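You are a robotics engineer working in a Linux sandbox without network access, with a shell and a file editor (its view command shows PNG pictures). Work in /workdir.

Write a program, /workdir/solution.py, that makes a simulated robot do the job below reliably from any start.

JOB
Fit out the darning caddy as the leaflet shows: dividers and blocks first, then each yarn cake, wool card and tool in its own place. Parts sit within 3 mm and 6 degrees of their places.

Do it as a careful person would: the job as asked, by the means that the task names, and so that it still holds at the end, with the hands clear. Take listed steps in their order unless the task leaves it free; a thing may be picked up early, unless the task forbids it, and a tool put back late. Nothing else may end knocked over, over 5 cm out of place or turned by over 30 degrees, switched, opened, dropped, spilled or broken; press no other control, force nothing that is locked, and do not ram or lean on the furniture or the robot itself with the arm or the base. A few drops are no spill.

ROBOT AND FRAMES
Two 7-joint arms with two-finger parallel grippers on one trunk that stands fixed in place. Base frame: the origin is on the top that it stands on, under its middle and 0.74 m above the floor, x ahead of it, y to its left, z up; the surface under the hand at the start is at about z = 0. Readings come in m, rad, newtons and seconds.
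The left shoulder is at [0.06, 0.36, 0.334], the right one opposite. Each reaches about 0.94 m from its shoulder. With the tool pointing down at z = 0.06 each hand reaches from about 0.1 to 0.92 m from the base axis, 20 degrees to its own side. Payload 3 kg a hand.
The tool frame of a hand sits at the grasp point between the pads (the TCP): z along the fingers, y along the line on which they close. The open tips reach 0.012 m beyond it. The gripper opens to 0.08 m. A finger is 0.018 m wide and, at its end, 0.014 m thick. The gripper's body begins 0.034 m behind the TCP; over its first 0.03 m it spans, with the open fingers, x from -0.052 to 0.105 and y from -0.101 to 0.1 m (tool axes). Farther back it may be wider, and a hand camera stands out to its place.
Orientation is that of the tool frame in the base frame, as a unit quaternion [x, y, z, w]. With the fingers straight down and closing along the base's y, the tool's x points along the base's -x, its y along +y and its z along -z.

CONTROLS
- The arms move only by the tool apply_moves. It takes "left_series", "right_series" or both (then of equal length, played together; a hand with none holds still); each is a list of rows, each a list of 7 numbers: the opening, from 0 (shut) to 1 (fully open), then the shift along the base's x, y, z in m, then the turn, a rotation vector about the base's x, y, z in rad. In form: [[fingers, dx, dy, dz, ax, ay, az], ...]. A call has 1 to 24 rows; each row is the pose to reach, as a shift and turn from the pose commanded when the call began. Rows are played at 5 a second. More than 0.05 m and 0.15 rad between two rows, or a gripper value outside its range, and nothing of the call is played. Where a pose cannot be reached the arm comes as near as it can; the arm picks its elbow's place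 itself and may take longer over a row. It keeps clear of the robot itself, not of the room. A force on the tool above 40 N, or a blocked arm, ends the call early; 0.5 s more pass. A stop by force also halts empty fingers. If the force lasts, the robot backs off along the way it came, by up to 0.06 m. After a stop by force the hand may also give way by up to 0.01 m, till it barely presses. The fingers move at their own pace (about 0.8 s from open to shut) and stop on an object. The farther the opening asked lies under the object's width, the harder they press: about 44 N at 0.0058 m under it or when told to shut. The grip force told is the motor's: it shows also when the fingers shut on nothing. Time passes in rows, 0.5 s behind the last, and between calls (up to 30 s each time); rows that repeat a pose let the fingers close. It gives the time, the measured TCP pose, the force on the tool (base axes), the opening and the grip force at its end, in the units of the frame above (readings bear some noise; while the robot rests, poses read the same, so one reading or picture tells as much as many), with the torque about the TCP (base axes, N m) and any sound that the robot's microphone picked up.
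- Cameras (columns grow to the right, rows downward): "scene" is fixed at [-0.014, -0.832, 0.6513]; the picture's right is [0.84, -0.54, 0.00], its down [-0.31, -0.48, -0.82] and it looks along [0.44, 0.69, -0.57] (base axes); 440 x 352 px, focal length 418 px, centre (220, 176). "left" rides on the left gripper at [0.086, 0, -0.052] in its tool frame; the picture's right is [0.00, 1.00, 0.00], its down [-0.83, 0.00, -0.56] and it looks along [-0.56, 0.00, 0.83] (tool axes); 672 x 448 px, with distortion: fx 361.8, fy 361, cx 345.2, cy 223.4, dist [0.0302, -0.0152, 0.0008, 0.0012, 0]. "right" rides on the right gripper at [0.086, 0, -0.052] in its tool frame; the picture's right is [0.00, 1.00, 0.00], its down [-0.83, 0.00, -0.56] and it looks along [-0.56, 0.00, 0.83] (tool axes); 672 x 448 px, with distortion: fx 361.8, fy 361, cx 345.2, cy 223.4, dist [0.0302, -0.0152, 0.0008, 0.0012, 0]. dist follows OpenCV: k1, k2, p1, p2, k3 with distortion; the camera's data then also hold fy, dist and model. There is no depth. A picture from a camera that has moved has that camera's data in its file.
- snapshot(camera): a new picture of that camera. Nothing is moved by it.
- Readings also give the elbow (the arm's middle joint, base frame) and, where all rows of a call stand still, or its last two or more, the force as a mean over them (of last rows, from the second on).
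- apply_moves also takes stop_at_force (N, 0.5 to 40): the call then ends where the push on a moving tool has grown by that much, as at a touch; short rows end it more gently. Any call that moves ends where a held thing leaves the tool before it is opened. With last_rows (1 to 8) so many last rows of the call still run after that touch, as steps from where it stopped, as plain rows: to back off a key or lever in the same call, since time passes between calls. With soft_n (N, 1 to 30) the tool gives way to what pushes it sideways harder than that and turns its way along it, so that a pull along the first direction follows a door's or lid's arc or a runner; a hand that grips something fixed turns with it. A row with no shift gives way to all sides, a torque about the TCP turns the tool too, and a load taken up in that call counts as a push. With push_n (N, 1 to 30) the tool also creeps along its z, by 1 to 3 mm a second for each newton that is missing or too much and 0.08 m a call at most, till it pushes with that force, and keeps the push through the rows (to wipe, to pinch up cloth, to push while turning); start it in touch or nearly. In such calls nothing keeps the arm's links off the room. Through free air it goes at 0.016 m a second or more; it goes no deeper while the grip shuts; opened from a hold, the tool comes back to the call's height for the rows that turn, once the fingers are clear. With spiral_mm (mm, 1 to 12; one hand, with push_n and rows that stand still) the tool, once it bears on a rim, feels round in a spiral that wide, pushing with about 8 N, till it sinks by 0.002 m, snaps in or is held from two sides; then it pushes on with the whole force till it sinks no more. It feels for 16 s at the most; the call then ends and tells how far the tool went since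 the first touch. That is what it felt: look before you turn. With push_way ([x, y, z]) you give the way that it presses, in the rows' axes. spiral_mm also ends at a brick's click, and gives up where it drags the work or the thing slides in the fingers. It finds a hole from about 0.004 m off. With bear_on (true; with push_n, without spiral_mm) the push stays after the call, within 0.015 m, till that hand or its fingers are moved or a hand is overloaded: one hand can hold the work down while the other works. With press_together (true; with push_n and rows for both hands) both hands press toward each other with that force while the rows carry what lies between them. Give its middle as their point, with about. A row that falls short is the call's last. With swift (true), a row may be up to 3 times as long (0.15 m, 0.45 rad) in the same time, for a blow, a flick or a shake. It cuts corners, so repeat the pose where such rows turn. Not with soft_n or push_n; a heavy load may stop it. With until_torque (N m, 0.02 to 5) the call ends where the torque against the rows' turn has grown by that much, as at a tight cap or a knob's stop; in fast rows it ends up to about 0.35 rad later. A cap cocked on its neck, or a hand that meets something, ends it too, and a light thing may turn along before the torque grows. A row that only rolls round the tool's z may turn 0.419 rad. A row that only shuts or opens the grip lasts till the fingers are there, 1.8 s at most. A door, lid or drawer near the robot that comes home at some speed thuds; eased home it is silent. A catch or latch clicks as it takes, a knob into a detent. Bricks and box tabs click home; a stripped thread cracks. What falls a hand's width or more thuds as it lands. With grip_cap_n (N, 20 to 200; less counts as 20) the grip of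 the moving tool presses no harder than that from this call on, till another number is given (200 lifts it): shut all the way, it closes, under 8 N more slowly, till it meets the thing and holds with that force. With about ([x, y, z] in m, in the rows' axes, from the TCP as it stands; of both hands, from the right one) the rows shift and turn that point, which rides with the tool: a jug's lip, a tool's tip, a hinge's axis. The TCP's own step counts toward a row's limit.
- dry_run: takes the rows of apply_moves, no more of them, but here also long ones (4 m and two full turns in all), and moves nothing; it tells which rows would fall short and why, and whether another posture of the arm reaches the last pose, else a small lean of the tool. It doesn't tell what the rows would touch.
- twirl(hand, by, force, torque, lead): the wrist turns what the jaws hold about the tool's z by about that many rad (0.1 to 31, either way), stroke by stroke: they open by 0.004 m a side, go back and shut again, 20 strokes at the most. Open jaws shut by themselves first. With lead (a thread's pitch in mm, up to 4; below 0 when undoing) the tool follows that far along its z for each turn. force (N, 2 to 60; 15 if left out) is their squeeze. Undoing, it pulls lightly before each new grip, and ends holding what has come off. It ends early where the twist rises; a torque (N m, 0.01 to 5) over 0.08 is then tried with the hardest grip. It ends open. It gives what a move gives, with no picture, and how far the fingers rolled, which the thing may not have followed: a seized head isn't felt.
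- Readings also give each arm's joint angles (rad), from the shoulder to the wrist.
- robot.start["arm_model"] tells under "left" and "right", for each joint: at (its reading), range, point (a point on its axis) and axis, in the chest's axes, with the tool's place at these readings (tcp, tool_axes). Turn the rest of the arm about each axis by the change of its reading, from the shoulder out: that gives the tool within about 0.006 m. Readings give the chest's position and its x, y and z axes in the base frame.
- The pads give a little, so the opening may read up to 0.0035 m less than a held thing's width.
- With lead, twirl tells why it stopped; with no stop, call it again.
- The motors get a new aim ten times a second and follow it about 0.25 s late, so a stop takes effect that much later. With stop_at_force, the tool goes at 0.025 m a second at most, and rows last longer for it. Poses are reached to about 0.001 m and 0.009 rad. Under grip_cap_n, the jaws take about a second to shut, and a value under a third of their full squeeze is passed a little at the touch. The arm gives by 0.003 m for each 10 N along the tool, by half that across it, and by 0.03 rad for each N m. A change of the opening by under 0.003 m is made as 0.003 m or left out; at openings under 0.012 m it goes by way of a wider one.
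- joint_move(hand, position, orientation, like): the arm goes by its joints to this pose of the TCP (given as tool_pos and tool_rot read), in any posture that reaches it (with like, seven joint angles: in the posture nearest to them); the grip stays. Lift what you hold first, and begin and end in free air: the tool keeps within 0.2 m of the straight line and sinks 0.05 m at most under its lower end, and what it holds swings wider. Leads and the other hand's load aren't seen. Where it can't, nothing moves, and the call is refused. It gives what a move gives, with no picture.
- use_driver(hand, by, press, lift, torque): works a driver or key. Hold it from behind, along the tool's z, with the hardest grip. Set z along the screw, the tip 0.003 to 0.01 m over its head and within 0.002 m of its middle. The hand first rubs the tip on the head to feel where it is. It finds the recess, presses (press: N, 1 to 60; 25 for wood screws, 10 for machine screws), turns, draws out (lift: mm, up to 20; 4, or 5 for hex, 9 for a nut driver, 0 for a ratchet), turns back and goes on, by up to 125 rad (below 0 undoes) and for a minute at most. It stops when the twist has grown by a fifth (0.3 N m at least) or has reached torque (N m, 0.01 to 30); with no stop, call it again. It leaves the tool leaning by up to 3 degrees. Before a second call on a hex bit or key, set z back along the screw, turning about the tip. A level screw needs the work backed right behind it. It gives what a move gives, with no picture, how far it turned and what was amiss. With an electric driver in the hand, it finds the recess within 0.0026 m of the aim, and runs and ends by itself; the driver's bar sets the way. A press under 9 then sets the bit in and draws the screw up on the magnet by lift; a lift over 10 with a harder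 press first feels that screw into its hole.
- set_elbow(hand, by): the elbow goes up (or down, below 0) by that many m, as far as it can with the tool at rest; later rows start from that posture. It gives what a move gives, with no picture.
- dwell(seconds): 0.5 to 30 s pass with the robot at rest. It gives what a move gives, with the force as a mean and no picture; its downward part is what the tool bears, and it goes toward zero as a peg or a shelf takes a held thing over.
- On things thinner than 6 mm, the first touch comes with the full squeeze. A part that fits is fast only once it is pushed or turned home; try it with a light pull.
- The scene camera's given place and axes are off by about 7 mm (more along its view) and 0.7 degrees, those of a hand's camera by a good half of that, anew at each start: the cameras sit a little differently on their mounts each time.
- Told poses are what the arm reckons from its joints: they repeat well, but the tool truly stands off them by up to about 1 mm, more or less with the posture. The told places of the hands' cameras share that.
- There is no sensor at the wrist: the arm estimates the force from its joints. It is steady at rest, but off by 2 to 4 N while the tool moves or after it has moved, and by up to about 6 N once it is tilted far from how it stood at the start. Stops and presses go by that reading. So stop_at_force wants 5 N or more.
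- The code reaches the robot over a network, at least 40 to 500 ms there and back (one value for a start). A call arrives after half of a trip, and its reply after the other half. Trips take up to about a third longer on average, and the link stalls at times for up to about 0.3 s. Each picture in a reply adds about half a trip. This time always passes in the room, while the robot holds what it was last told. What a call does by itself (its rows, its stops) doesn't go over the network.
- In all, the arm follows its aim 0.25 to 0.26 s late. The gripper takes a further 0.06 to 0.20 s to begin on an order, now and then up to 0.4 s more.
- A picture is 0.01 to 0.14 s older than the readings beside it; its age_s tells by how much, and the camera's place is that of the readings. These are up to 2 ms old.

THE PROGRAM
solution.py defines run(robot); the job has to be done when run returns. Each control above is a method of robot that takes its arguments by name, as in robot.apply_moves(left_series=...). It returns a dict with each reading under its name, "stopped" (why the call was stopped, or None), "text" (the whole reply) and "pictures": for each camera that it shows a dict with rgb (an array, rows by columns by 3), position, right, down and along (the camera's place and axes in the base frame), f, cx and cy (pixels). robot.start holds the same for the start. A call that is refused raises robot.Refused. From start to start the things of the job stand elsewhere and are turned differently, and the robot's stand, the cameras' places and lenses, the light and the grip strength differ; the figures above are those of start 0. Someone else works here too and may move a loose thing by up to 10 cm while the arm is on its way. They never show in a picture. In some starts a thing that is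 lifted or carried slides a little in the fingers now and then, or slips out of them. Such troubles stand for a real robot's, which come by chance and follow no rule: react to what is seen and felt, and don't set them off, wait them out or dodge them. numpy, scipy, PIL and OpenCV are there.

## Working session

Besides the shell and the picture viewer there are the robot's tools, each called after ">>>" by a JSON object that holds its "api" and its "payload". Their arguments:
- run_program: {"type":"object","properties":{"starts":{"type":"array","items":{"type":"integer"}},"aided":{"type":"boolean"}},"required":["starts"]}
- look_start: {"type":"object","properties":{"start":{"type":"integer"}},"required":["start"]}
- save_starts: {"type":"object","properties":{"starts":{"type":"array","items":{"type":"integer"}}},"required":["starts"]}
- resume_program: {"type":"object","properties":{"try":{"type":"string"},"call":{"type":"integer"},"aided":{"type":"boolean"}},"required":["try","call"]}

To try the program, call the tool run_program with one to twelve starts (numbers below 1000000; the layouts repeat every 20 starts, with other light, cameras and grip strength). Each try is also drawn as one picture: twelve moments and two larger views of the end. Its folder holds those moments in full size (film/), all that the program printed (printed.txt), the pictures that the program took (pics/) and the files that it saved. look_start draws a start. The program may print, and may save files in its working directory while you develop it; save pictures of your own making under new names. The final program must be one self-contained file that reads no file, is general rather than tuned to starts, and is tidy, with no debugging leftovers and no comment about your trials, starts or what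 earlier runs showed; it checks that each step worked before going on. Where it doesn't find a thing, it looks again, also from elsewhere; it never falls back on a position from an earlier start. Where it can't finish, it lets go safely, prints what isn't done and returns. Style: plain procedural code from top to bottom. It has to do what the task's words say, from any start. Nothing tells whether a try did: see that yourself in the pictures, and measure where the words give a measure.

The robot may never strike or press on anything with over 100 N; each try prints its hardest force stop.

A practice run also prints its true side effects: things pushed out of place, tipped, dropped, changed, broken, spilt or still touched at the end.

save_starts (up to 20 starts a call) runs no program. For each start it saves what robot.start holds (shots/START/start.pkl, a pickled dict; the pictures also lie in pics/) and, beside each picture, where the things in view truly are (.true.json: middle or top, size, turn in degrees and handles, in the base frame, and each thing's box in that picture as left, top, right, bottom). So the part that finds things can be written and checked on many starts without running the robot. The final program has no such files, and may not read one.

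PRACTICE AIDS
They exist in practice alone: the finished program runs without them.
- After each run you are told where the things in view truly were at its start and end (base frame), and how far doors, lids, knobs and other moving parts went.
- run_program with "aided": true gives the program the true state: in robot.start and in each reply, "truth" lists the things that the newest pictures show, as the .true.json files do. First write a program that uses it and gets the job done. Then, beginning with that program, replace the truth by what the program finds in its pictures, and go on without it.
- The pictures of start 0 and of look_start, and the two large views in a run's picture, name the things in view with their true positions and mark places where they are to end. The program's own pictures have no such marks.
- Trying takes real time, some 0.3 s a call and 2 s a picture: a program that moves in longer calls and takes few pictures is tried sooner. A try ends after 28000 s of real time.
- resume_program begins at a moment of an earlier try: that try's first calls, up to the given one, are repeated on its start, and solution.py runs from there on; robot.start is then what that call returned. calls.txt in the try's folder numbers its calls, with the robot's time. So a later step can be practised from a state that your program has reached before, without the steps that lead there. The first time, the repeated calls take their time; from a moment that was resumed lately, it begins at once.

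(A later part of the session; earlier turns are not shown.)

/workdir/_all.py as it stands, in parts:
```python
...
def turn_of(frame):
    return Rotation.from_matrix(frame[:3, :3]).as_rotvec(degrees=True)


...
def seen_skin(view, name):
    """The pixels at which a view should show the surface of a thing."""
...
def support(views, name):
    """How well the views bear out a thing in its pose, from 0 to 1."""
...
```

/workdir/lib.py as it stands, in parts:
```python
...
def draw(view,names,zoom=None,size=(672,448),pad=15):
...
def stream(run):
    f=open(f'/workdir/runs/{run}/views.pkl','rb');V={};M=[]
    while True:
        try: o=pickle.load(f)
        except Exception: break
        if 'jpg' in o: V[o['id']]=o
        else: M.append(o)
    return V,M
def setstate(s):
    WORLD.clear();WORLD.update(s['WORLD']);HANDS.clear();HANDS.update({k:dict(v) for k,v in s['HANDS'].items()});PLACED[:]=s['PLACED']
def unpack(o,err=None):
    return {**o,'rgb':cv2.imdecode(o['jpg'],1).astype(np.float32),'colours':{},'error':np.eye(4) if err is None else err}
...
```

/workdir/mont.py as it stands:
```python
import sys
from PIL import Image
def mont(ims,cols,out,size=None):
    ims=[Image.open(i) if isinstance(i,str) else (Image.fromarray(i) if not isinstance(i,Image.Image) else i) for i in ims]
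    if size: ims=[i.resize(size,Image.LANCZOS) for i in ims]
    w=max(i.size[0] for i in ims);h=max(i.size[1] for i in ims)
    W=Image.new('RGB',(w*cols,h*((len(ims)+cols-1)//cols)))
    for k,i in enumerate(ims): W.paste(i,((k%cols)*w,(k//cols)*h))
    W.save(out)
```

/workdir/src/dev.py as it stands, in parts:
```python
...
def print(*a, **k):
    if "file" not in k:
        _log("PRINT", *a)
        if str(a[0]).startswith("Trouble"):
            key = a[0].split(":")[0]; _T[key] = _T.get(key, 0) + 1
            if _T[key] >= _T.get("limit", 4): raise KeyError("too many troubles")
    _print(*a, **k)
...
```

```bash
cd /workdir && head -150 runs/036_start166/trace.txt | cut -c1-230 | grep -v "  find" | head -120
```

```text
[2 10s]   joints [[-0.3, -0.5, -0.4], [-0.4, -0.5, -0.4]]
[98 227s] NOTE confirm mushroom False   
[98 227s] fix [[0.41, 2.88, -2.61, 0.03, -0.07, 0.17], [-0.14, -2.47, 10.38, -0.24, 0.1, 0.06]] [303.1 -27.9 9.1 yaw -0.0 tilt 0.0]
[98 227s] PART long divider
[100 227s] PLAN long divider [326.4 261.5 13.2 yaw -90.1 tilt 0.2] right cost 1.8 open 28.0 rel 18.0 drop 0 final True grip [0.0, 0.0, 42.0] pitch 0 take [676.0, 67.0, 55.0, -22.0, 0.0, 0.0] leave [412.0, 54.0, 59.0, -9.0, -0.0, -
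[104 250s]   still long divider True [323.2 258.5 12.4 yaw -90.0 tilt 0.1] v25 s=0.44
[108 258s]   took op 3.7
[108 258s]   rim 30
[111 263s]   caddy check 0.91
[117 275s]   watcher [486.0, -32.0, 240.0] [-92.0, 0.0, -25.0]
[119 275s]   grasp v28 s=0.57 moved [2.1, 0.1, 3.7] [0.4, -0.1, 0.1]
[119 275s]   meas v28 s=0.58 dx=1.53 dy=[-0.54, -0.03] z=[55.6, 55.9] tilt=0.5 F=[-0.7, -0.2, -0.1] lag=[-0.5, 0.1, -0.0] op=3.7 cad=[300.2, -31.3, 8.5],-0.06 gr=[-1.4, 0.2, 38.3]
[124 281s]   meas v30 s=0.71 dx=-0.16 dy=[0.24, -0.74] z=[33.4, 33.5] tilt=0.2 F=[-0.3, -0.8, 1.0] lag=[-0.5, -0.5, 0.1] op=3.7 cad=[300.2, -31.4, 8.5],0.00 gr=[-1.2, 0.3, 38.4]
[128 284s]   meas v32 s=0.71 dx=-0.82 dy=[0.26, 0.4] z=[33.4, 33.4] tilt=0.3 F=[-1.3, -0.5, 0.7] lag=[0.0, 0.0, 0.4] op=3.7 cad=[300.1, -31.5, 8.4],0.04 gr=[-1.1, 0.4, 38.3]
[132 288s]   meas v34 s=0.71 dx=-0.43 dy=[-0.02, 0.09] z=[33.6, 32.6] tilt=0.4 F=[0.1, 1.3, 2.1] lag=[0.2, 0.2, 0.3] op=3.7 cad=[300.2, -31.4, 8.4],0.05 gr=[-1.0, 0.5, 38.1]
[136 292s]   meas v36 s=0.69 dx=-2.50 dy=[-0.09, -0.17] z=[33.6, 23.1] tilt=3.4 F=[-0.5, 0.6, 3.3] lag=[-0.1, 0.2, 1.0] op=3.7 cad=[300.1, -31.5, 8.2],0.00 gr=[-0.9, 0.3, 37.7]
[136 292s]   wiggle 1.0
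[140 299s]   meas v38 s=0.70 dx=-2.80 dy=[-1.09, -0.47] z=[33.4, 20.5] tilt=4.2 F=[-0.3, 0.1, 0.5] lag=[-0.2, -0.8, 0.1] op=3.7 cad=[300.3, -31.9, 8.5],0.08 gr=[-0.6, 0.5, 38.0]
[140 299s]   wiggle 1.6
[144 306s]   meas v40 s=0.71 dx=-3.45 dy=[-0.76, -0.82] z=[33.5, 20.7] tilt=4.2 F=[-1.5, 0.4, 0.1] lag=[-0.2, -0.2, 0.3] op=3.7 cad=[300.2, -32.0, 8.5],0.19 gr=[-0.6, 0.6, 38.0]
[148 310s]   grasp v42 s=0.59 moved [-0.3, -0.0, -0.2] [-0.3, -0.2, 0.2]
[148 310s]   meas v42 s=0.59 dx=-3.57 dy=[-1.59, -1.09] z=[47.2, 34.8] tilt=4.0 F=[0.1, -0.7, -1.1] lag=[-0.5, -0.2, -0.5] op=3.7 cad=[300.4, -31.8, 8.5],0.17 gr=[-0.3, 0.4, 38.3]
[153 314s]   meas v44 s=0.75 dx=-0.04 dy=[1.26, -0.35] z=[32.5, 33.7] tilt=0.4 F=[-0.7, 0.2, 0.2] lag=[-0.3, -0.4, 0.5] op=3.7 cad=[300.2, -32.1, 8.7],0.18 gr=[-0.3, 0.4, 38.4]
[157 318s]   meas v46 s=0.70 dx=-0.38 dy=[-0.45, -0.5] z=[33.0, 33.3] tilt=0.4 F=[-0.9, 1.8, 2.2] lag=[-0.4, 0.3, -0.0] op=3.7 cad=[300.3, -32.1, 8.5],0.17 gr=[-0.7, 0.4, 37.8]
[161 322s]   meas v48 s=0.71 dx=-3.31 dy=[0.35, 0.03] z=[33.3, 30.1] tilt=1.1 F=[-2.2, 0.3, 13.6] lag=[0.2, 1.6, 5.0] op=3.7 cad=[300.6, -32.2, 8.5],0.17 gr=[0.1, 0.2, 38.1]
[161 322s]   wiggle 1.0
[165 329s]   meas v50 s=0.67 dx=-2.77 dy=[-0.23, -0.5] z=[33.3, 21.9] tilt=3.7 F=[-0.5, 0.6, -0.2] lag=[-0.4, -0.5, 0.4] op=3.7 cad=[300.5, -32.7, 8.4],0.25 gr=[-0.5, 0.3, 37.8]
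[165 329s]   wiggle 1.6
[169 336s]   meas v52 s=0.69 dx=-3.08 dy=[-0.2, -1.01] z=[33.3, 21.5] tilt=3.8 F=[-0.3, -0.2, -0.2] lag=[-0.8, -0.4, 0.3] op=3.7 cad=[300.5, -32.8, 8.8],0.30 gr=[-0.5, 0.2, 37.6]
[173 340s]   grasp v54 s=0.61 moved [-0.1, -0.3, -0.3] [-0.1, -0.2, 0.1]
[173 340s]   meas v54 s=0.61 dx=-2.72 dy=[0.26, -0.5] z=[47.0, 35.6] tilt=3.7 F=[-0.9, -0.1, 0.2] lag=[-0.1, -0.6, -0.2] op=3.7 cad=[300.4, -32.9, 8.7],0.29 gr=[-0.7, 0.4, 37.8]
[178 345s]   meas v56 s=0.71 dx=-0.46 dy=[-0.16, -0.7] z=[33.1, 33.3] tilt=0.6 F=[-0.2, -0.1, -0.6] lag=[-0.5, -0.3, 0.1] op=3.7 cad=[300.6, -33.1, 8.8],0.31 gr=[-0.6, 0.2, 37.6]
[182 348s]   meas v58 s=0.72 dx=-0.48 dy=[-0.48, 0.2] z=[33.0, 33.4] tilt=0.1 F=[0.5, 0.4, 1.0] lag=[-0.6, 0.2, 0.3] op=3.7 cad=[300.5, -32.9, 8.8],0.31 gr=[-0.5, 0.3, 37.6]
[186 352s]   meas v60 s=0.69 dx=-3.06 dy=[-0.13, 1.24] z=[32.9, 23.5] tilt=3.1 F=[-1.1, 1.6, 4.5] lag=[-0.2, 0.3, 1.1] op=3.7 cad=[300.5, -33.2, 8.9],0.33 gr=[-0.4, -0.0, 37.1]
[186 352s]   wiggle 1.0
[190 359s]   meas v62 s=0.67 dx=-3.39 dy=[0.26, 0.38] z=[33.1, 21.4] tilt=3.8 F=[-0.7, -0.5, -0.4] lag=[-0.2, -0.3, 0.5] op=3.5 cad=[300.4, -33.5, 8.9],0.40 gr=[-0.2, 0.4, 37.5]
[190 359s]   wiggle 1.6
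[194 366s]   meas v64 s=0.70 dx=-4.49 dy=[0.05, -0.18] z=[32.9, 20.3] tilt=4.1 F=[-0.7, 0.3, 0.0] lag=[-0.1, -0.4, -0.1] op=3.7 cad=[300.7, -33.8, 9.0],0.51 gr=[0.5, 0.4, 37.6]
[196 370s] PRINT Trouble with the long divider: the long divider does not go into its place.
[212 402s] NOTE again long divider True [342.0, -640.0, 339.0] tilt 11 
[212 402s]   rim 30
[218 420s]   caddy check 0.85
[224 434s]   watcher [487.0, -34.0, 240.0] [-92.0, 0.0, -25.0]
[226 434s]   grasp v72 s=0.69 moved [-0.0, -0.1, -0.3] [0.0, 0.0, 0.1]
[226 434s]   meas v72 s=0.71 dx=0.30 dy=[-1.18, -1.03] z=[51.5, 51.7] tilt=0.3 F=[-0.1, -0.6, 0.5] lag=[-0.7, -0.3, -0.2] op=3.7 cad=[300.6, -33.9, 9.0],0.43 gr=[0.5, 0.5, 37.7]
[231 439s]   meas v74 s=0.58 dx=-0.06 dy=[0.77, 0.25] z=[33.5, 34.4] tilt=0.3 F=[-1.3, -1.0, 0.1] lag=[0.2, 0.1, 0.4] op=3.7 cad=[300.6, -33.9, 9.0],0.48 gr=[0.4, 0.4, 37.3]
[235 443s]   meas v76 s=0.59 dx=-0.22 dy=[-0.15, -0.35] z=[32.8, 33.7] tilt=0.1 F=[1.1, -0.6, 1.7] lag=[-0.1, 0.2, 0.6] op=3.7 cad=[300.4, -34.1, 8.9],0.51 gr=[0.4, 0.6, 37.4]
[239 447s]   meas v78 s=0.59 dx=-0.47 dy=[-0.06, -0.45] z=[32.6, 33.5] tilt=0.5 F=[-1.4, -3.6, 19.3] lag=[0.4, 0.6, 6.5] op=3.7 cad=[300.6, -33.9, 9.2],0.50 gr=[0.4, 0.5, 37.0]
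[239 447s]   wiggle 1.0
[243 454s]   meas v80 s=0.59 dx=-1.16 dy=[-0.04, 0.11] z=[32.6, 33.7] tilt=0.5 F=[-0.8, -2.1, 18.8] lag=[0.7, 1.4, 6.3] op=3.7 cad=[300.7, -33.8, 9.2],0.53 gr=[0.4, 0.5, 36.7]
[243 454s]   wiggle 1.6
[247 461s]   meas v82 s=0.60 dx=-3.43 dy=[0.02, 0.33] z=[32.8, 30.1] tilt=1.0 F=[0.2, 4.6, 11.1] lag=[0.3, 3.0, 4.7] op=3.7 cad=[300.7, -34.0, 9.2],0.50 gr=[0.1, 0.3, 36.8]
[251 464s]   grasp v84 s=0.56 moved [-1.1, -0.4, -0.2] [-0.0, -0.0, 0.0]
[251 464s]   meas v84 s=0.57 dx=-0.90 dy=[-0.28, -0.58] z=[38.2, 37.3] tilt=0.4 F=[0.1, 0.1, -0.3] lag=[-0.0, -0.6, 0.4] op=3.7 cad=[300.4, -35.3, 9.0],0.45 gr=[0.3, 0.7, 36.8]
[256 469s]   meas v86 s=0.60 dx=0.32 dy=[-0.65, 0.35] z=[32.6, 33.8] tilt=0.7 F=[0.3, 0.0, 0.5] lag=[0.3, -0.2, 0.8] op=3.7 cad=[300.6, -35.1, 9.2],0.45 gr=[0.2, 0.4, 37.0]
[260 473s]   meas v88 s=0.60 dx=-0.28 dy=[0.13, -0.68] z=[33.3, 33.8] tilt=0.2 F=[-0.9, 0.1, 1.0] lag=[0.0, -0.1, 1.2] op=3.7 cad=[300.5, -35.0, 9.3],0.43 gr=[0.4, 0.4, 36.8]
[264 477s]   meas v90 s=0.60 dx=0.04 dy=[-0.98, -0.05] z=[32.1, 33.9] tilt=0.9 F=[-0.5, 0.9, 2.9] lag=[0.1, 0.1, 1.3] op=3.7 cad=[300.5, -35.2, 9.2],0.45 gr=[0.3, 0.4, 37.0]
[268 481s]   meas v92 s=0.59 dx=0.36 dy=[0.6, -0.05] z=[33.2, 33.6] tilt=0.2 F=[0.3, 0.3, 2.9] lag=[0.3, -0.1, 1.3] op=3.7 cad=[300.3, -35.1, 9.1],0.45 gr=[0.2, 0.6, 36.7]
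[272 485s]   meas v94 s=0.60 dx=0.17 dy=[0.34, -0.17] z=[32.5, 33.8] tilt=0.9 F=[-2.1, -3.3, 20.4] lag=[0.7, 0.5, 6.5] op=3.7 cad=[300.6, -34.8, 9.0],0.45 gr=[0.2, 0.4, 35.8]
[272 485s]   wiggle 1.0
[276 492s]   meas v96 s=0.56 dx=2.57 dy=[2.62, -0.66] z=[21.4, 33.8] tilt=3.7 F=[1.0, -0.3, 2.7] lag=[0.4, -0.1, 1.0] op=3.7 cad=[299.6, -35.3, 9.1],0.97 gr=[0.1, 0.5, 35.8]
[276 492s]   wiggle 1.6
[280 499s]   meas v98 s=0.59 dx=3.00 dy=[3.87, -0.17] z=[20.1, 33.8] tilt=4.2 F=[-0.2, -0.7, -0.1] lag=[0.2, -0.3, 0.9] op=3.7 cad=[298.5, -35.3, 9.0],1.65 gr=[0.3, 0.3, 36.5]
[284 503s]   grasp v100 s=0.63 moved [-0.6, 0.0, 0.8] [0.1, 0.4, 0.0]
[284 503s]   meas v100 s=0.63 dx=2.74 dy=[2.96, -0.97] z=[35.5, 47.9] tilt=3.8 F=[0.3, -0.4, -0.7] lag=[-0.6, -0.7, -0.1] op=3.7 cad=[298.4, -35.2, 9.0],1.63 gr=[0.7, 0.4, 35.8]
[289 508s]   meas v102 s=0.61 dx=0.77 dy=[-1.56, -0.5] z=[33.7, 33.4] tilt=1.1 F=[-0.2, -1.1, 0.1] lag=[-0.6, -0.4, 0.9] op=3.7 cad=[298.3, -35.2, 8.8],1.66 gr=[0.2, 0.4, 36.1]
[293 511s]   meas v104 s=0.62 dx=-0.26 dy=[0.04, -0.05] z=[32.5, 34.0] tilt=0.7 F=[-0.3, 0.9, 0.5] lag=[-0.1, 0.2, 1.0] op=3.7 cad=[298.6, -35.2, 8.9],1.64 gr=[0.0, 0.3, 36.0]
[297 515s]   meas v106 s=0.61 dx=0.16 dy=[-0.04, -0.15] z=[32.4, 33.8] tilt=0.3 F=[-0.3, 0.8, 3.1] lag=[-0.1, 0.3, 1.1] op=3.7 cad=[298.6, -35.3, 8.9],1.66 gr=[-0.1, 0.4, 35.9]
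[301 519s]   meas v108 s=0.62 dx=-0.05 dy=[0.06, 0.12] z=[32.0, 33.7] tilt=0.5 F=[-2.3, -2.2, 20.6] lag=[0.4, 0.6, 6.8] op=3.7 cad=[298.3, -35.1, 8.6],1.63 gr=[0.1, 0.8, 36.0]
[301 519s]   wiggle 1.0
[305 526s]   meas v110 s=0.58 dx=3.45 dy=[2.58, -0.31] z=[19.6, 33.7] tilt=4.2 F=[0.0, -0.8, 0.5] lag=[0.2, -0.1, 1.0] op=3.7 cad=[297.2, -34.8, 9.0],2.41 gr=[0.1, 0.7, 36.2]
[305 526s]   wiggle 1.6
[309 533s]   meas v112 s=0.64 dx=3.87 dy=[3.42, -1.35] z=[18.6, 33.3] tilt=4.5 F=[-0.9, -0.9, -0.9] lag=[-0.1, -0.0, 0.3] op=3.7 cad=[296.5, -34.6, 8.7],2.96 gr=[-0.1, 1.0, 36.5]
[311 537s] PRINT Trouble with the long divider: the long divider does not go into its place.
[327 569s] NOTE again long divider True [340.0, -639.0, 340.0] tilt 2 
[327 569s]   rim 30
[334 587s]   caddy check 0.91
[340 599s]   watcher [476.0, 14.0, 240.0] [-80.0, -0.0, -25.0]
[342 599s]   grasp v120 s=0.61 moved [-0.3, 0.0, 0.3] [-0.2, 0.2, -0.1]
[342 599s]   meas v120 s=0.69 dx=-1.57 dy=[0.23, -2.07] z=[53.7, 52.6] tilt=1.2 F=[-0.7, 0.6, -0.2] lag=[-0.3, -0.3, 0.2] op=3.7 cad=[296.5, -34.8, 8.3],2.83 gr=[1.4, 0.5, 35.8]
[347 604s]   meas v122 s=0.75 dx=0.64 dy=[-0.31, 0.33] z=[33.5, 33.1] tilt=0.3 F=[-0.5, -0.7, -1.0] lag=[-0.2, -0.6, 0.6] op=3.7 cad=[296.4, -34.7, 8.5],2.88 gr=[0.8, 0.6, 36.0]
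[351 608s]   meas v124 s=0.77 dx=-0.22 dy=[-0.27, -0.83] z=[33.0, 32.7] tilt=0.3 F=[-0.8, 0.5, -0.7] lag=[-0.8, -0.4, 0.4] op=3.7 cad=[296.5, -34.6, 8.4],2.86 gr=[0.9, 0.3, 36.0]
[355 612s]   meas v126 s=0.76 dx=-0.38 dy=[-0.29, 0.84] z=[32.9, 33.2] tilt=0.6 F=[-0.6, -0.7, -0.1] lag=[0.1, -0.2, 0.2] op=3.7 cad=[296.4, -34.7, 8.2],2.88 gr=[1.0, 0.6, 35.9]
[359 616s]   meas v128 s=0.77 dx=-0.59 dy=[0.34, -0.87] z=[32.9, 32.7] tilt=0.2 F=[-0.6, 0.1, 0.6] lag=[-0.2, 0.1, 0.1] op=3.7 cad=[296.3, -34.6, 8.4],2.87 gr=[1.2, 0.8, 35.8]
[363 620s]   meas v130 s=0.75 dx=0.79 dy=[2.7, 0.66] z=[25.4, 31.3] tilt=1.8 F=[2.0, 1.0, 2.0] lag=[1.2, 0.1, 1.3] op=3.7 cad=[296.3, -34.4, 8.4],2.89 gr=[1.3, 0.5, 35.7]
[363 620s]   wiggle 1.0
[367 627s]   meas v132 s=0.72 dx=2.04 dy=[-0.07, -1.88] z=[21.4, 29.4] tilt=2.4 F=[0.0, 0.9, 1.9] lag=[-0.2, 0.1, 0.5] op=3.7 cad=[297.5, -34.1, 8.8],3.20 gr=[0.7, 0.3, 37.4]
[367 627s]   wiggle 1.6
[371 634s]   meas v134 s=0.73 dx=2.26 dy=[-0.1, -2.89] z=[20.8, 28.9] tilt=2.5 F=[0.1, 0.0, 0.2] lag=[-0.6, -0.2, 0.8] op=3.7 cad=[297.6, -33.8, 8.9],3.37 gr=[1.1, 0.4, 38.1]
[375 638s]   grasp v136 s=0.75 moved [0.3, 0.7, 0.4] [0.1, -0.0, 0.1]
[375 638s]   meas v136 s=0.75 dx=2.14 dy=[0.29, -2.34] z=[37.8, 45.9] tilt=2.5 F=[-0.8, -1.2, -1.3] lag=[-0.4, 0.1, 0.3] op=3.7 cad=[297.9, -33.7, 8.8],3.42 gr=[1.1, -0.2, 37.9]
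[380 642s]   meas v138 s=0.77 dx=0.59 dy=[0.38, 0.01] z=[33.1, 32.4] tilt=0.4 F=[0.3, 1.2, 0.1] lag=[0.4, -0.1, -0.0] op=3.7 cad=[298.0, -33.4, 8.7],3.36 gr=[1.2, 0.1, 38.1]
[384 647s]   meas v140 s=0.75 dx=0.54 dy=[0.22, -0.9] z=[27.3, 26.2] tilt=0.5 F=[-0.9, 0.2, 0.3] lag=[-0.1, -0.1, -0.1] op=3.7 cad=[298.0, -33.1, 8.7],3.37 gr=[1.5, 0.2, 38.4]
[385 651s]   sunk True 0 0.3 F [0.0, -1.1, -0.1]
[391 657s]   meas v142 s=0.67 dx=-0.10 dy=[-0.19, -0.57] z=[-0.1, 0.1] tilt=0.1 F=[0.0, -0.1, -1.0] lag=[-0.1, -0.2, 0.1] op=17.7 cad=[298.0, -33.1, 8.6],3.32
[391 657s] DONE long divider cpu 127
[391 657s] PART left short divider
[395 667s] PLAN left short divider [247.3 259.9 12.5 yaw 89.9 tilt 0.0] right cost 2.2 open 49.0 rel 39.0 drop 0 final True grip [0.0, 0.0, 47.0] pitch 0 take [648.0, 73.0, 60.0, 62.0, 0.0, 0.0] leave [428.0, 56.0, 64.0, -8.0, 0.0
[398 672s]   still left short divider True [248.1 258.4 11.5 yaw 90.0 tilt 0.1] v144 s=0.76
[402 679s]   took op 25.5
[402 679s]   rim 30
[405 685s]   caddy check 0.90
[411 696s]   watcher [473.0, 43.0, 240.0] [-82.0, -0.0, -25.0]
[413 696s]   grasp v147 s=0.69 moved [0.3, 0.5, 1.0] [0.8, 0.2, 0.2]
[413 696s]   meas v147 s=0.70 dx=0.58 dy=[0.48, 0.46] z=[53.1, 53.0] tilt=0.7 F=[0.9, -0.6, 0.4] lag=[0.2, -0.1, -0.0] op=25.5 cad=[294.0, -35.1, 8.3],3.39 gr=[-0.5, 0.1, 46.0]
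[418 702s]   meas v149 s=0.67 dx=0.70 dy=[0.41, 0.16] z=[32.2, 32.9] tilt=0.6 F=[-0.4, 0.7, 0.0] lag=[0.0, 0.1, 0.4] op=25.5 cad=[294.1, -35.0, 8.2],3.40 gr=[-0.7, 0.3, 46.7]
[422 706s]   meas v151 s=0.67 dx=-0.74 dy=[0.41, 0.13] z=[33.5, 33.0] tilt=0.5 F=[-0.6, -0.6, -0.4] lag=[-0.5, 0.5, 0.4] op=25.5 cad=[294.2, -35.0, 8.3],3.42 gr=[-0.8, 0.3, 46.3]
[426 710s]   meas v153 s=0.66 dx=0.01 dy=[-0.83, 0.16] z=[32.8, 32.7] tilt=0.6 F=[-1.2, 0.6, -0.6] lag=[-0.0, 0.0, 0.2] op=25.5 cad=[294.0, -35.0, 8.3],3.45 gr=[-0.5, 0.6, 46.4]
[430 714s]   meas v155 s=0.68 dx=-0.90 dy=[-0.13, -0.53] z=[33.3, 32.8] tilt=0.6 F=[-0.4, -0.8, 0.1] lag=[-0.7, 0.0, 0.2] op=25.5 cad=[294.0, -35.0, 8.2],3.42 gr=[-0.6, 0.6, 46.5]
[434 718s]   meas v157 s=0.68 dx=-0.97 dy=[0.53, 0.31] z=[29.7, 27.2] tilt=1.5 F=[0.2, -1.1, 5.3] lag=[-0.1, 0.9, 1.6] op=25.5 cad=[294.1, -34.8, 8.5],3.43 gr=[-0.6, 0.5, 46.1]
[434 718s]   wiggle 1.0
[438 725s]   meas v159 s=0.67 dx=-1.86 dy=[0.45, 0.33] z=[29.6, 26.6] tilt=1.7 F=[-0.3, -0.7, 4.1] lag=[-0.7, 0.7, 1.4] op=25.5 cad=[294.2, -35.0, 8.3],3.43 gr=[-0.6, 0.5, 46.4]
[438 725s]   wiggle 1.6
[442 732s]   meas v161 s=0.64 dx=-2.27 dy=[-1.29, -1.09] z=[29.7, 25.9] tilt=2.8 F=[-0.4, -0.8, 2.4] lag=[-0.7, 0.4, 0.7] op=25.5 cad=[294.1, -34.9, 8.4],3.43 gr=[-0.4, 0.6, 45.9]
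[446 736s]   grasp v163 s=0.66 moved [-0.2, -0.4, 0.1] [-1.1, 0.2, 0.2]
[446 736s]   meas v163 s=0.66 dx=-1.37 dy=[-2.46, -1.78] z=[43.1, 39.5] tilt=3.6 F=[-0.1, -0.6, -1.2] lag=[0.2, -0.3, -0.1] op=25.5 cad=[294.0, -35.2, 8.5],3.47 gr=[-0.3, 0.2, 45.7]
[451 741s]   meas v165 s=0.72 dx=0.25 dy=[0.09, 0.9] z=[33.9, 33.8] tilt=0.8 F=[0.0, 0.3, -0.5] lag=[0.1, 0.2, 1.1] op=25.5 cad=[294.0, -34.9, 8.2],3.49 gr=[-0.3, 0.5, 46.2]
[455 745s]   meas v167 s=0.68 dx=-0.13 dy=[0.3, -0.08] z=[32.6, 32.9] tilt=0.3 F=[-1.1, 0.4, -0.1] lag=[0.1, 0.2, 0.4] op=25.5 cad=[294.1, -34.9, 8.3],3.49 gr=[-0.3, 0.5, 45.6]
[459 749s]   meas v169 s=0.72 dx=-0.23 dy=[0.7, 0.39] z=[29.8, 27.4] tilt=1.4 F=[1.4, -0.2, 6.7] lag=[0.6, 0.8, 2.4] op=25.5 cad=[294.1, -34.9, 8.3],3.48 gr=[-0.6, 0.8, 46.1]
[459 749s]   wiggle 1.0
```

```bash
cd /workdir && grep -n -B14 -A3 "steps farther" runs/036_start164/trace.txt | cut -c1-250; echo; grep -n -A60 "PART mushroom" runs/036_start163/trace.txt | cut -c1-200 | head -70
```

```text
188-[497 861s]   sunk True 12 11.8 F [1.4, -0.3, 0.6]
189-[503 867s]   meas v145 s=0.60 dx=0.95 dy=[1.61, -0.1] z=[-1.3, -1.2] tilt=3.5 F=[-0.3, -1.1, -0.3] lag=[-0.2, -0.3, -0.0] op=17.0 cad=[355.7, 20.4, 9.0],-0.13
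190-[503 867s] DONE pink card cpu 194
191-[503 867s] PART blue card
192-[504 867s]   reply dry_run right hand would fall short: row 2, 3, 4 (row 2: the arm would meet the other arm; short by 0.077 m and 0.0 rad; another posture of the arm reaches the last pose)
193-[506 867s] PLAN blue card [474.4 -300.0 12.2 yaw -90.2 tilt 2.3] right cost 5.7 open 27.0 rel 17.0 drop 14 final True grip [0.0, 0.0, 64.0] pitch 20 take [418.0, 8.0, 76.0, 37.0, -0.0, -20.0] leave [504.0, 61.0, 105.0, -16.0, -0.0, -20.0]
194-[511 883s]   still blue card True [474.3 -298.9 12.2 yaw -90.8 tilt 3.0] v147 s=0.64
195-[515 890s]   took op 5.6
196-[515 890s]   rim 20
197-[518 897s]   caddy check 0.88
198-[524 909s]   watcher [484.0, 33.0, 259.0] [-112.0, 0.0, -25.0]
199-[526 909s]   grasp v150 s=0.49 moved [0.4, 0.5, 1.2] [0.2, 0.2, 0.1]
200-[526 909s]   meas v150 s=0.48 dx=-0.37 dy=[0.18, 0.02] z=[43.4, 43.2] tilt=0.8 F=[1.7, -0.6, 0.1] lag=[-0.8, -0.2, 0.3] op=5.6 cad=[355.5, 20.4, 9.1],-0.13 gr=[-0.9, -0.3, 62.7]
201-[531 915s]   meas v152 s=0.43 dx=-9.43 dy=[-0.49, -0.37] z=[27.9, 19.6] tilt=11.4 F=[1.1, 0.1, 1.2] lag=[-0.1, -0.2, 0.8] op=5.6 cad=[355.2, 20.1, 8.8],-0.15 gr=[-4.0, 1.3, 63.2]
202:[531 915s] PRINT Trouble with the blue card: row 1 steps farther than a row can; nothing moved.
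203-[547 951s] NOTE again blue card True [332.0, -635.0, 319.0] tilt 9 
204-[547 951s]   rim 20
205-[554 971s]   caddy check 0.68

147:[384 827s] PART mushroom
148-[388 865s] PLAN mushroom [602.1 -200.4 27.8 yaw -175.3 tilt 103.6] left cost 4.1 open 64.0 rel 64.0 drop 0 final False grip [-0.0, -0.0, 8.0] pitch 135 take [786.0, -46.0, 26.0, -94.0, 0.0, 31.0] 
149-[391 871s]   still mushroom False [602.1 -200.4 27.8 yaw -175.3 tilt 103.6] v113 s=0.00
150-[391 871s] PRINT Trouble with the mushroom: the mushroom is not where it was.
151-[420 934s]   find mushroom True [688.3 -258.1 29.2 yaw 103.5 tilt 102.8] 0.78 v 114 8
152-[425 955s] NOTE confirm mushroom True [698.0, -298.0, 20.0] tilt 103 
153-[425 955s] NOTE again mushroom True [698.0, -298.0, 20.0] tilt 103 
154-[425 955s] PRINT Trouble with the mushroom: neither hand can take the mushroom as it lies.
155-[452 1039s]   find mushroom True [686.9 -256.8 32.0 yaw 86.7 tilt 105.4] 0.77 v 123 8
156-[457 1060s] NOTE confirm mushroom True [697.0, -296.0, 21.0] tilt 105 
157-[457 1060s] NOTE again mushroom True [697.0, -296.0, 21.0] tilt 105 
158-[457 1060s] PRINT Trouble with the mushroom: neither hand can take the mushroom as it lies.
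159-[484 1144s]   find mushroom True [687.3 -256.9 31.3 yaw 108.9 tilt 104.5] 0.76 v 132 8
160-[489 1164s] NOTE confirm mushroom True [697.0, -296.0, 21.0] tilt 105 
161-[489 1164s] NOTE again mushroom True [697.0, -296.0, 21.0] tilt 105 
162-[489 1164s] PRINT Trouble with the mushroom: neither hand can take the mushroom as it lies.
163-[489 1164s] Traceback (most recent call last):
164-  File "solution.py", line 1993, in fit_part
165-    move_part(robot, name)
166-    ~~~~~~~~~^^^^^^^^^^^^^
167-  File "solution.py", line 1938, in move_part
168-    MISSES.append(choose_plan(robot, name))
169-                  ~~~~~~~~~~~^^^^^^^^^^^^^
170-  File "solution.py", line 2052, in g
171-    r = f(*a, **k)
172-  File "solution.py", line 1667, in choose_plan
173-    raise RuntimeError(f"neither hand can take the {name} as it lies")
174-RuntimeError: neither hand can take the mushroom as it lies
175-
176-During handling of the above exception, another exception occurred:
177-
178-Traceback (most recent call last):
179-  File "solution.py", line 2099, in run
180-    _run(_Robot(robot))
181-    ~~~~^^^^^^^^^^^^^^^
182-  File "solution.py", line 2021, in run
183-    fit_all(robot)
184-    ~~~~~~~^^^^^^^
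185-  File "solution.py", line 2008, in fit_all
186-    fit_part(robot, name)
187-    ~~~~~~~~^^^^^^^^^^^^^
188-  File "solution.py", line 2052, in g
189-    r = f(*a, **k)
190-  File "solution.py", line 1995, in fit_part
191-    print(f"Trouble with the {name}: {error}.")
192-    ~~~~~^^^^^^^^^^^^^^^^^^^^^^^^^^^^^^^^^^^^^^
193-  File "solution.py", line 2094, in print
194-    if _T[key] >= _T.get("limit", 4): raise KeyError("too many troubles")
195-                                      ^^^^^^^^^^^^^^^^^^^^^^^^^^^^^^^^^^^
196-KeyError: 'too many troubles'
197-
198-[489 1164s] END cpu 361 MB 300
```

```bash
cd /workdir && cat lib.py sv.py; head -40 runs/036_start166/trace.txt | cut -c1-200; grep -h "fix \[" runs/036*/trace.txt runs/035*/trace.txt runs/030*/trace.txt runs/029*/trace.txt | cut -c1-200
```

```text
import glob,pickle,time,sys
_src=''.join(open(f).read() for f in sorted(glob.glob('/workdir/src/p[0-9]_*.py')))
open('/workdir/_all.py','w').write(_src)
exec(compile(_src,'/workdir/_all.py','exec'))
from mont import mont
np.set_printoptions(precision=2,suppress=True,linewidth=200)
def tool_from(r,s):
    T=pose(1000*np.array(r[s+'_tool_pos']));T[:3,:3]=Rotation.from_quat(r[s+'_tool_rot']).as_matrix();return T
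def init_hands(start):
    WORLD.clear();PLACED.clear()
    for s in('left','right'):
        T=tool_from(start,s)
        HANDS[s]=dict(tool=pose((0,0,2000)),opening=80,holds=None,fix=np.eye(4),gains=np.ones(3),mount=inverse(T)@told_camera(start['pictures'][s]))
def draw(view,names,zoom=None,size=(672,448),pad=15):
    pts=[(n,seen_edges(view,n)) for n in names if n in WORLD];pts=[s['pixels'] for n,s in pts if s]
    im=np.clip(view['rgb'],0,255).astype(np.uint8)
    lo=np.zeros(2,int);hi=np.array(im.shape[1::-1])
    if zoom:
        z=[seen_edges(view,n) for n in zoom if n in WORLD];z=[s['pixels'] for s in z if s]
        if z:
            z=np.vstack(z);c=(z.min(0)+z.max(0))/2;h=np.ptp(z,axis=0)/2+pad;h=np.array(size)*max(h/size);h=h/max(1,max(2*h/hi))
            c=np.clip(c,h,hi-h);lo=np.maximum(c-h,0).astype(int);hi=(c+h).astype(int)
    c=im[lo[1]:hi[1],lo[0]:hi[0]];k=np.array(size)/c.shape[1::-1]
    im=cv2.resize(c,size,interpolation=cv2.INTER_CUBIC)
    for p in pts:
        for a in (p-lo+0.5)*k-0.5:
            cv2.circle(im,(int(round(a[0])),int(round(a[1]))),1 if k[0]>2.5 else 0,(0,255,0),-1)
    return im[::-1,::-1].copy()
def show(T): return f"[{T[0,3]:.1f} {T[1,3]:.1f} {T[2,3]:.1f} yaw {bearing(T[:3,0]):.2f} tilt {angle_between(T[:3,2],UP):.1f}]"
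def load(f):
    L=pickle.load(open(f,'rb'));init_hands(L[-1][2]);W,H,E=pickle.load(open('/workdir/keep.pkl','rb'))[f]
    WORLD.update(W);HANDS.update(H)
    V=[(n,make_view(h,s['pictures'][h])) for n,h,s in L if h]
    for (n,v),e in zip(V,E): v['error']=e
    return L,V
def plane_pic(view,origin,u,w,size,res):
    """picture in the plane origin+u*col*res+w*row*res"""
    P=np.vstack([np.column_stack([np.array(u)*res,np.array(w)*res,origin]),[0,0,1]])
    H=view['lens']@inverse(camera_of(view))[:3]@P
    return np.clip(cv2.warpPerspective(view['rgb'],H,size,flags=cv2.INTER_CUBIC|cv2.WARP_INVERSE_MAP),0,255).astype(np.uint8)
def stream(run):
    f=open(f'/workdir/runs/{run}/views.pkl','rb');V={};M=[]
    while True:
        try: o=pickle.load(f)
        except Exception: break
        if 'jpg' in o: V[o['id']]=o
        else: M.append(o)
    return V,M
def setstate(s):
    WORLD.clear();WORLD.update(s['WORLD']);HANDS.clear();HANDS.update({k:dict(v) for k,v in s['HANDS'].items()});PLACED[:]=s['PLACED']
def unpack(o,err=None):
    return {**o,'rgb':cv2.imdecode(o['jpg'],1).astype(np.float32),'colours':{},'error':np.eye(4) if err is None else err}
def at_mark(V,M,vid):
    m=next(m for m in M if m['ids'] and vid in m['ids']);setstate(m)
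    return m,[unpack(V[i],m['errors'].get(i)) for i in m['ids']]
from lib import *
run=sys.argv[1];V,M=stream(run);out=[]
for a in sys.argv[2:]:
    m,vs=at_mark(V,M,int(a));name=m['tag'].split(' ',1)[1]
    out+=[draw(v,[name,SEAT[name][0]],[name],size=(420,300),pad=40) for v in vs]
mont(out,4,'v/a.png',(420,300))
[2 10s]   joints [[-0.3, -0.5, -0.4], [-0.4, -0.5, -0.4]]
[22 45s]   find caddy True [299.7 -26.0 20.5 yaw 0.1 tilt 0.2] 0.94 v
[22 45s]   find leaflet True [527.5 -26.5 1.7 yaw 0.1 tilt 55.0] 0.75 v 0 6
[57 103s]   find leaflet True [527.5 -28.7 1.9 yaw -0.1 tilt 55.0] 0.77 v 0 6
[57 103s]   find board True [331.7 -28.9 0.1 yaw -0.1 tilt 0.0] 0.81 v 0 6
[57 103s]   find card stand True [422.8 -282.9 8.8 yaw 0.0 tilt 0.1] 0.94 v 0 6
[57 103s]   find tool stand True [292.8 -267.7 10.6 yaw -0.0 tilt 0.1] 0.94 v 0 6
[57 103s]   find basket True [324.6 585.2 0.1 yaw 0.3 tilt 0.1] 0.60 v 0 6
[57 103s]   find slotted block True [452.2 75.9 9.2 yaw 56.0 tilt 0.1] 0.92 v 0 14
[57 103s]   find drilled block True [448.1 -78.0 9.1 yaw -0.0 tilt 0.1] 0.95 v 0 14
[57 103s]   find rack True [288.2 261.9 9.5 yaw -0.1 tilt 0.0] 0.72 v 0 14
[57 103s]   find long divider True [326.4 261.5 13.2 yaw -90.1 tilt 0.2] 0.84 v 0 6
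[57 103s]   find left short divider True [250.4 261.8 13.1 yaw 89.9 tilt 0.2] 0.86 v 0 6
[57 103s]   find right short divider True [288.4 261.5 13.1 yaw 90.0 tilt 0.3] 0.86 v 0 6
[57 103s]   find teal cake True [500.0 263.7 9.2 yaw 91.0 tilt 0.0] 0.89 v 0 6
[57 103s]   find red cake True [368.1 120.6 9.1 yaw -92.6 tilt 0.0] 0.82 v 0 6
[57 103s]   find yellow cake True [509.1 342.4 9.0 yaw -90.9 tilt 0.0] 0.81 v 0 6
[57 103s]   find mushroom True [295.6 -538.6 5.0 yaw -0.6 tilt 0.3] 0.64 v 0 6
[57 103s]   find mushroom True [294.3 -541.1 0.2 yaw -1.4 tilt 0.0] 0.64 v 0 6
[84 178s]   find mushroom False   v 0 14
[98 227s]   find mushroom False   v 22 3
[98 227s] NOTE confirm mushroom False   
[98 227s]   find green card True [422.8 -282.8 13.3 yaw -89.9 tilt 2.8] 0.83 v 0 6
[98 227s]   find pink card True [421.1 -216.4 13.1 yaw 90.2 tilt 1.1] 0.68 v 0 6
[98 227s]   find blue card True [422.8 -348.4 13.2 yaw 89.7 tilt 3.0] 0.89 v 0 6
[98 227s]   find latch hook True [293.6 -289.8 13.2 yaw 0.4 tilt 0.9] 0.80 v 0 6
[98 227s]   find crochet hook True [292.7 -202.6 13.4 yaw -0.7 tilt 0.6] 0.59 v 0 6
[98 227s]   find loom pick True [293.3 -333.9 13.0 yaw -0.4 tilt 0.4] 0.75 v 0 6
[98 227s]   find needle case True [292.4 -246.5 13.0 yaw -0.9 tilt 0.8] 0.81 v 0 6
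[98 227s] fix [[0.41, 2.88, -2.61, 0.03, -0.07, 0.17], [-0.14, -2.47, 10.38, -0.24, 0.1, 0.06]] [303.1 -27.9 9.1 yaw -0.0 tilt 0.0]
[98 227s] PART long divider
[100 227s] PLAN long divider [326.4 261.5 13.2 yaw -90.1 tilt 0.2] right cost 1.8 open 28.0 rel 18.0 drop 0 final True grip [0.0, 0.0, 42.0] pitch 0 take [676.0, 67.0, 55.0, -22.0, 0.0, 0.0] leave [41
[104 250s]   still long divider True [323.2 258.5 12.4 yaw -90.0 tilt 0.1] v25 s=0.44
[108 258s]   took op 3.7
[108 258s]   rim 30
[111 263s]   caddy check 0.91
[117 275s]   watcher [486.0, -32.0, 240.0] [-92.0, 0.0, -25.0]
[119 275s]   grasp v28 s=0.57 moved [2.1, 0.1, 3.7] [0.4, -0.1, 0.1]
[119 275s]   meas v28 s=0.58 dx=1.53 dy=[-0.54, -0.03] z=[55.6, 55.9] tilt=0.5 F=[-0.7, -0.2, -0.1] lag=[-0.5, 0.1, -0.0] op=3.7 cad=[300.2, -31.3, 8.5],-0.06 gr=[-1.4, 0.2, 38.3]
[124 281s]   meas v30 s=0.71 dx=-0.16 dy=[0.24, -0.74] z=[33.4, 33.5] tilt=0.2 F=[-0.3, -0.8, 1.0] lag=[-0.5, -0.5, 0.1] op=3.7 cad=[300.2, -31.4, 8.5],0.00 gr=[-1.2, 0.3, 38.4]
[58 101s] fix [[-0.48, 1.89, -6.23, 0.08, -0.25, 0.13], [-2.31, 0.24, 1.17, -0.01, -0.28, 0.01]] [355.2 -79.4 9.0 yaw 0.0 tilt 0.1]
[57 102s] fix [[4.99, -0.16, -4.55, -0.07, -0.77, 0.06], [4.69, -3.3, -1.86, -0.11, -0.35, 0.16]] [305.9 -29.7 9.0 yaw 0.0 tilt 0.1]
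[58 109s] fix [[1.35, 1.13, 6.22, -0.01, -0.2, 0.27], [-2.48, 1.38, -1.49, 0.18, 0.1, 0.45]] [305.6 -29.6 9.1 yaw -0.0 tilt 0.1]
[69 169s] fix [[1.86, -4.76, -3.98, 0.16, 0.23, -0.12], [1.88, -2.94, -1.23, -0.44, -0.09, -0.18]] [355.3 70.1 9.1 yaw -0.1 tilt 0.0]
[57 99s] fix [[-0.26, 1.99, -7.34, 0.1, -0.38, -0.17], [-2.07, 0.99, 10.89, 0.36, -0.53, 0.03]] [355.4 20.5 9.1 yaw -0.0 tilt 0.1]
[70 177s] fix [[-0.3, 1.51, -2.64, -0.09, -0.33, -0.04], [0.28, 2.11, 8.59, -0.31, 0.42, 0.05]] [304.7 -30.8 9.1 yaw -0.0 tilt 0.1]
[98 227s] fix [[0.41, 2.88, -2.61, 0.03, -0.07, 0.17], [-0.14, -2.47, 10.38, -0.24, 0.1, 0.06]] [303.1 -27.9 9.1 yaw -0.0 tilt 0.0]
[57 113s] fix [[-1.55, 1.55, -4.9, -0.08, -0.07, -0.11], [-0.41, -2.8, 6.75, 0.4, 0.44, -0.08]] [304.5 -29.4 9.0 yaw 0.0 tilt 0.0]
[58 102s] fix [[3.8, 0.71, 0.03, -0.23, 0.16, 0.04], [2.18, 1.48, -3.53, -0.18, -0.09, 0.02]] [354.6 -80.6 9.1 yaw 0.0 tilt 0.0]
[58 106s] fix [[-0.83, -1.25, 4.79, -0.04, 0.31, 0.18], [3.43, -0.82, -1.34, 0.29, 0.27, 0.41]] [304.2 -30.5 9.1 yaw 0.1 tilt 0.0]
[57 111s] fix [[3.81, -1.43, 4.04, -0.16, 0.59, -0.15], [-1.73, 2.27, 1.34, 0.49, 0.02, -0.35]] [303.9 -30.5 9.1 yaw -0.0 tilt 0.1]
[57 110s] fix [[2.34, -2.84, 2.57, 0.51, -0.13, -0.12], [1.04, -1.07, 0.31, -0.13, -0.31, 0.48]] [304.1 -30.1 9.1 yaw -0.0 tilt 0.0]
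[57 96s] fix [[0.96, -0.5, 0.23, -0.17, -0.09, -0.07], [3.38, -1.11, 1.48, -0.11, 0.15, 0.19]] [354.6 19.9 9.0 yaw 0.0 tilt 0.0]
[57 103s] fix [[-2.9, 3.88, -5.98, -0.12, -0.09, -0.02], [1.25, 0.52, 3.73, 0.39, 0.34, -0.05]] [354.9 -29.5 9.0 yaw 0.0 tilt 0.1]
[59 107s] fix [[-0.6, -1.3, 2.95, 0.11, -0.1, -0.11], [-1.61, -0.08, 5.32, 0.11, -0.2, -0.06]] [305.2 120.7 9.1 yaw -0.0 tilt 0.0]
[58 114s] fix [[-0.17, 0.86, 1.25, 0.11, -0.15, 0.16], [-4.01, 1.62, -7.85, 0.02, -0.07, 0.29]] [353.5 -79.7 9.0 yaw 0.0 tilt 0.1]
[57 106s] fix [[4.3, 1.77, 8.51, -0.62, 0.1, -0.24], [-6.04, 0.05, 6.36, 0.24, -0.01, -0.06]] [354.4 20.3 9.1 yaw 0.0 tilt 0.0]
[58 114s] fix [[1.52, 0.55, -9.33, 0.09, -0.19, -0.19], [1.86, 0.23, 5.59, -0.17, -0.22, -0.16]] [355.5 70.2 9.1 yaw -0.0 tilt 0.0]
[57 106s] fix [[-0.13, 1.28, 1.73, -0.11, -0.24, -0.16], [1.42, 0.34, -1.04, -0.53, -0.09, -0.32]] [354.7 19.9 9.0 yaw -0.0 tilt 0.0]
[57 133s] fix [[-0.28, 1.73, -4.21, 0.51, -0.2, -0.13], [-0.08, -0.9, -5.14, 0.15, -0.39, 0.01]] [355.4 -29.8 9.0 yaw 0.1 tilt 0.1]
[58 108s] fix [[-3.13, -0.18, -3.22, -0.09, 0.1, -0.17], [-0.74, 4.88, 8.15, 0.13, -0.27, 0.26]] [304.3 119.5 9.1 yaw -0.0 tilt 0.0]
[57 107s] fix [[-1.42, 4.48, -8.78, -0.31, -0.21, -0.03], [-1.87, 0.46, -0.3, 0.09, -0.3, 0.32]] [303.9 -29.3 9.0 yaw 0.0 tilt 0.0]
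[57 106s] fix [[4.22, 1.87, 8.45, -0.63, 0.11, -0.24], [-5.9, -0.06, 6.26, 0.19, -0.03, -0.08]] [354.5 20.3 9.2 yaw 0.1 tilt 0.0]
[57 116s] fix [[5.83, -0.09, -0.73, -0.24, -0.18, 0.31], [1.12, -4.99, 3.88, -0.05, -0.19, 0.58]] [354.8 21.0 9.1 yaw 0.1 tilt 0.1]
[58 114s] fix [[1.85, 0.44, -9.2, 0.06, -0.23, -0.18], [2.03, 0.18, 5.67, -0.16, -0.28, -0.13]] [355.5 70.1 9.0 yaw -0.1 tilt 0.0]
[57 107s] fix [[-0.03, 1.17, 1.86, -0.12, -0.28, -0.14], [1.53, 0.2, -0.92, -0.53, -0.1, -0.33]] [354.6 19.9 9.0 yaw -0.0 tilt 0.0]
[57 132s] fix [[-0.25, 2.01, -4.2, 0.56, -0.23, -0.12], [-0.22, -0.83, -5.17, 0.15, -0.36, -0.01]] [355.3 -29.8 9.0 yaw 0.1 tilt 0.1]
[58 108s] fix [[-2.94, -0.35, -3.3, -0.11, 0.07, -0.17], [-0.77, 4.87, 8.23, 0.14, -0.26, 0.29]] [304.4 119.6 9.1 yaw -0.1 tilt 0.0]
[57 108s] fix [[-1.28, 4.56, -8.84, -0.32, -0.22, -0.04], [-1.87, 0.52, -0.33, 0.11, -0.3, 0.34]] [303.9 -29.3 9.0 yaw 0.0 tilt 0.0]
[69 145s] fix [[1.68, 1.2, 6.54, -0.25, -0.4, 0.07], [-0.03, -0.51, -2.38, -0.49, -0.09, -0.33]] [354.9 69.6 9.1 yaw -0.0 tilt 0.0]
```

```bash
cd /workdir && cat > t10.py <<'E'
from lib import *
V,M=stream(sys.argv[1])
m=next(m for m in M if m['tag']=='survey');setstate(m)
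vs=[unpack(V[i],m['errors'].get(i)) for i in range(14)]
for v in vs:
    print(v['id'],v['side'],np.round(v['told'][:3,3]),np.round([*v['error'][:3,3],*turn_of(v['error'])],2),round(support([v],'caddy'),2),len(seen_skin(v,'caddy')))
mont([draw(v,['caddy'],['caddy'],size=(420,300),pad=15) for v in vs if v['side']=='right' and len(seen_skin(v,'caddy'))>20],3,'v/a.png',(560,400))
E
python3 t10.py 036_start166
```

```text
0 left [374. 431. 440.] [0. 0. 0. 0. 0. 0.] 0.34 24
1 left [375. 221. 440.] [0. 0. 0. 0. 0. 0.] 0.31 169
2 left [374.   0. 440.] [0. 0. 0. 0. 0. 0.] 0.38 156
3 right [ 374. -429.  439.] [0. 0. 0. 0. 0. 0.] 0.17 42
4 right [ 374. -220.  439.] [0. 0. 0. 0. 0. 0.] 0.26 150
5 right [374.   0. 440.] [0. 0. 0. 0. 0. 0.] 0.26 158
6 right [301. -26. 310.] [0. 0. 0. 0. 0. 0.] 0.26 166
7 right [166. -26. 275.] [0. 0. 0. 0. 0. 0.] 0.3 172
8 right [ 276. -112.  294.] [0. 0. 0. 0. 0. 0.] 0.29 171
9 right [386. -47. 294.] [0. 0. 0. 0. 0. 0.] 0.22 176
10 left [301. -26. 311.] [0. 0. 0. 0. 0. 0.] 0.14 148
11 left [166. -26. 274.] [0. 0. 0. 0. 0. 0.] 0.23 165
12 left [277.  62. 295.] [0. 0. 0. 0. 0. 0.] 0.18 162
13 left [389.  -2. 295.] [0. 0. 0. 0. 0. 0.] 0.19 175
```

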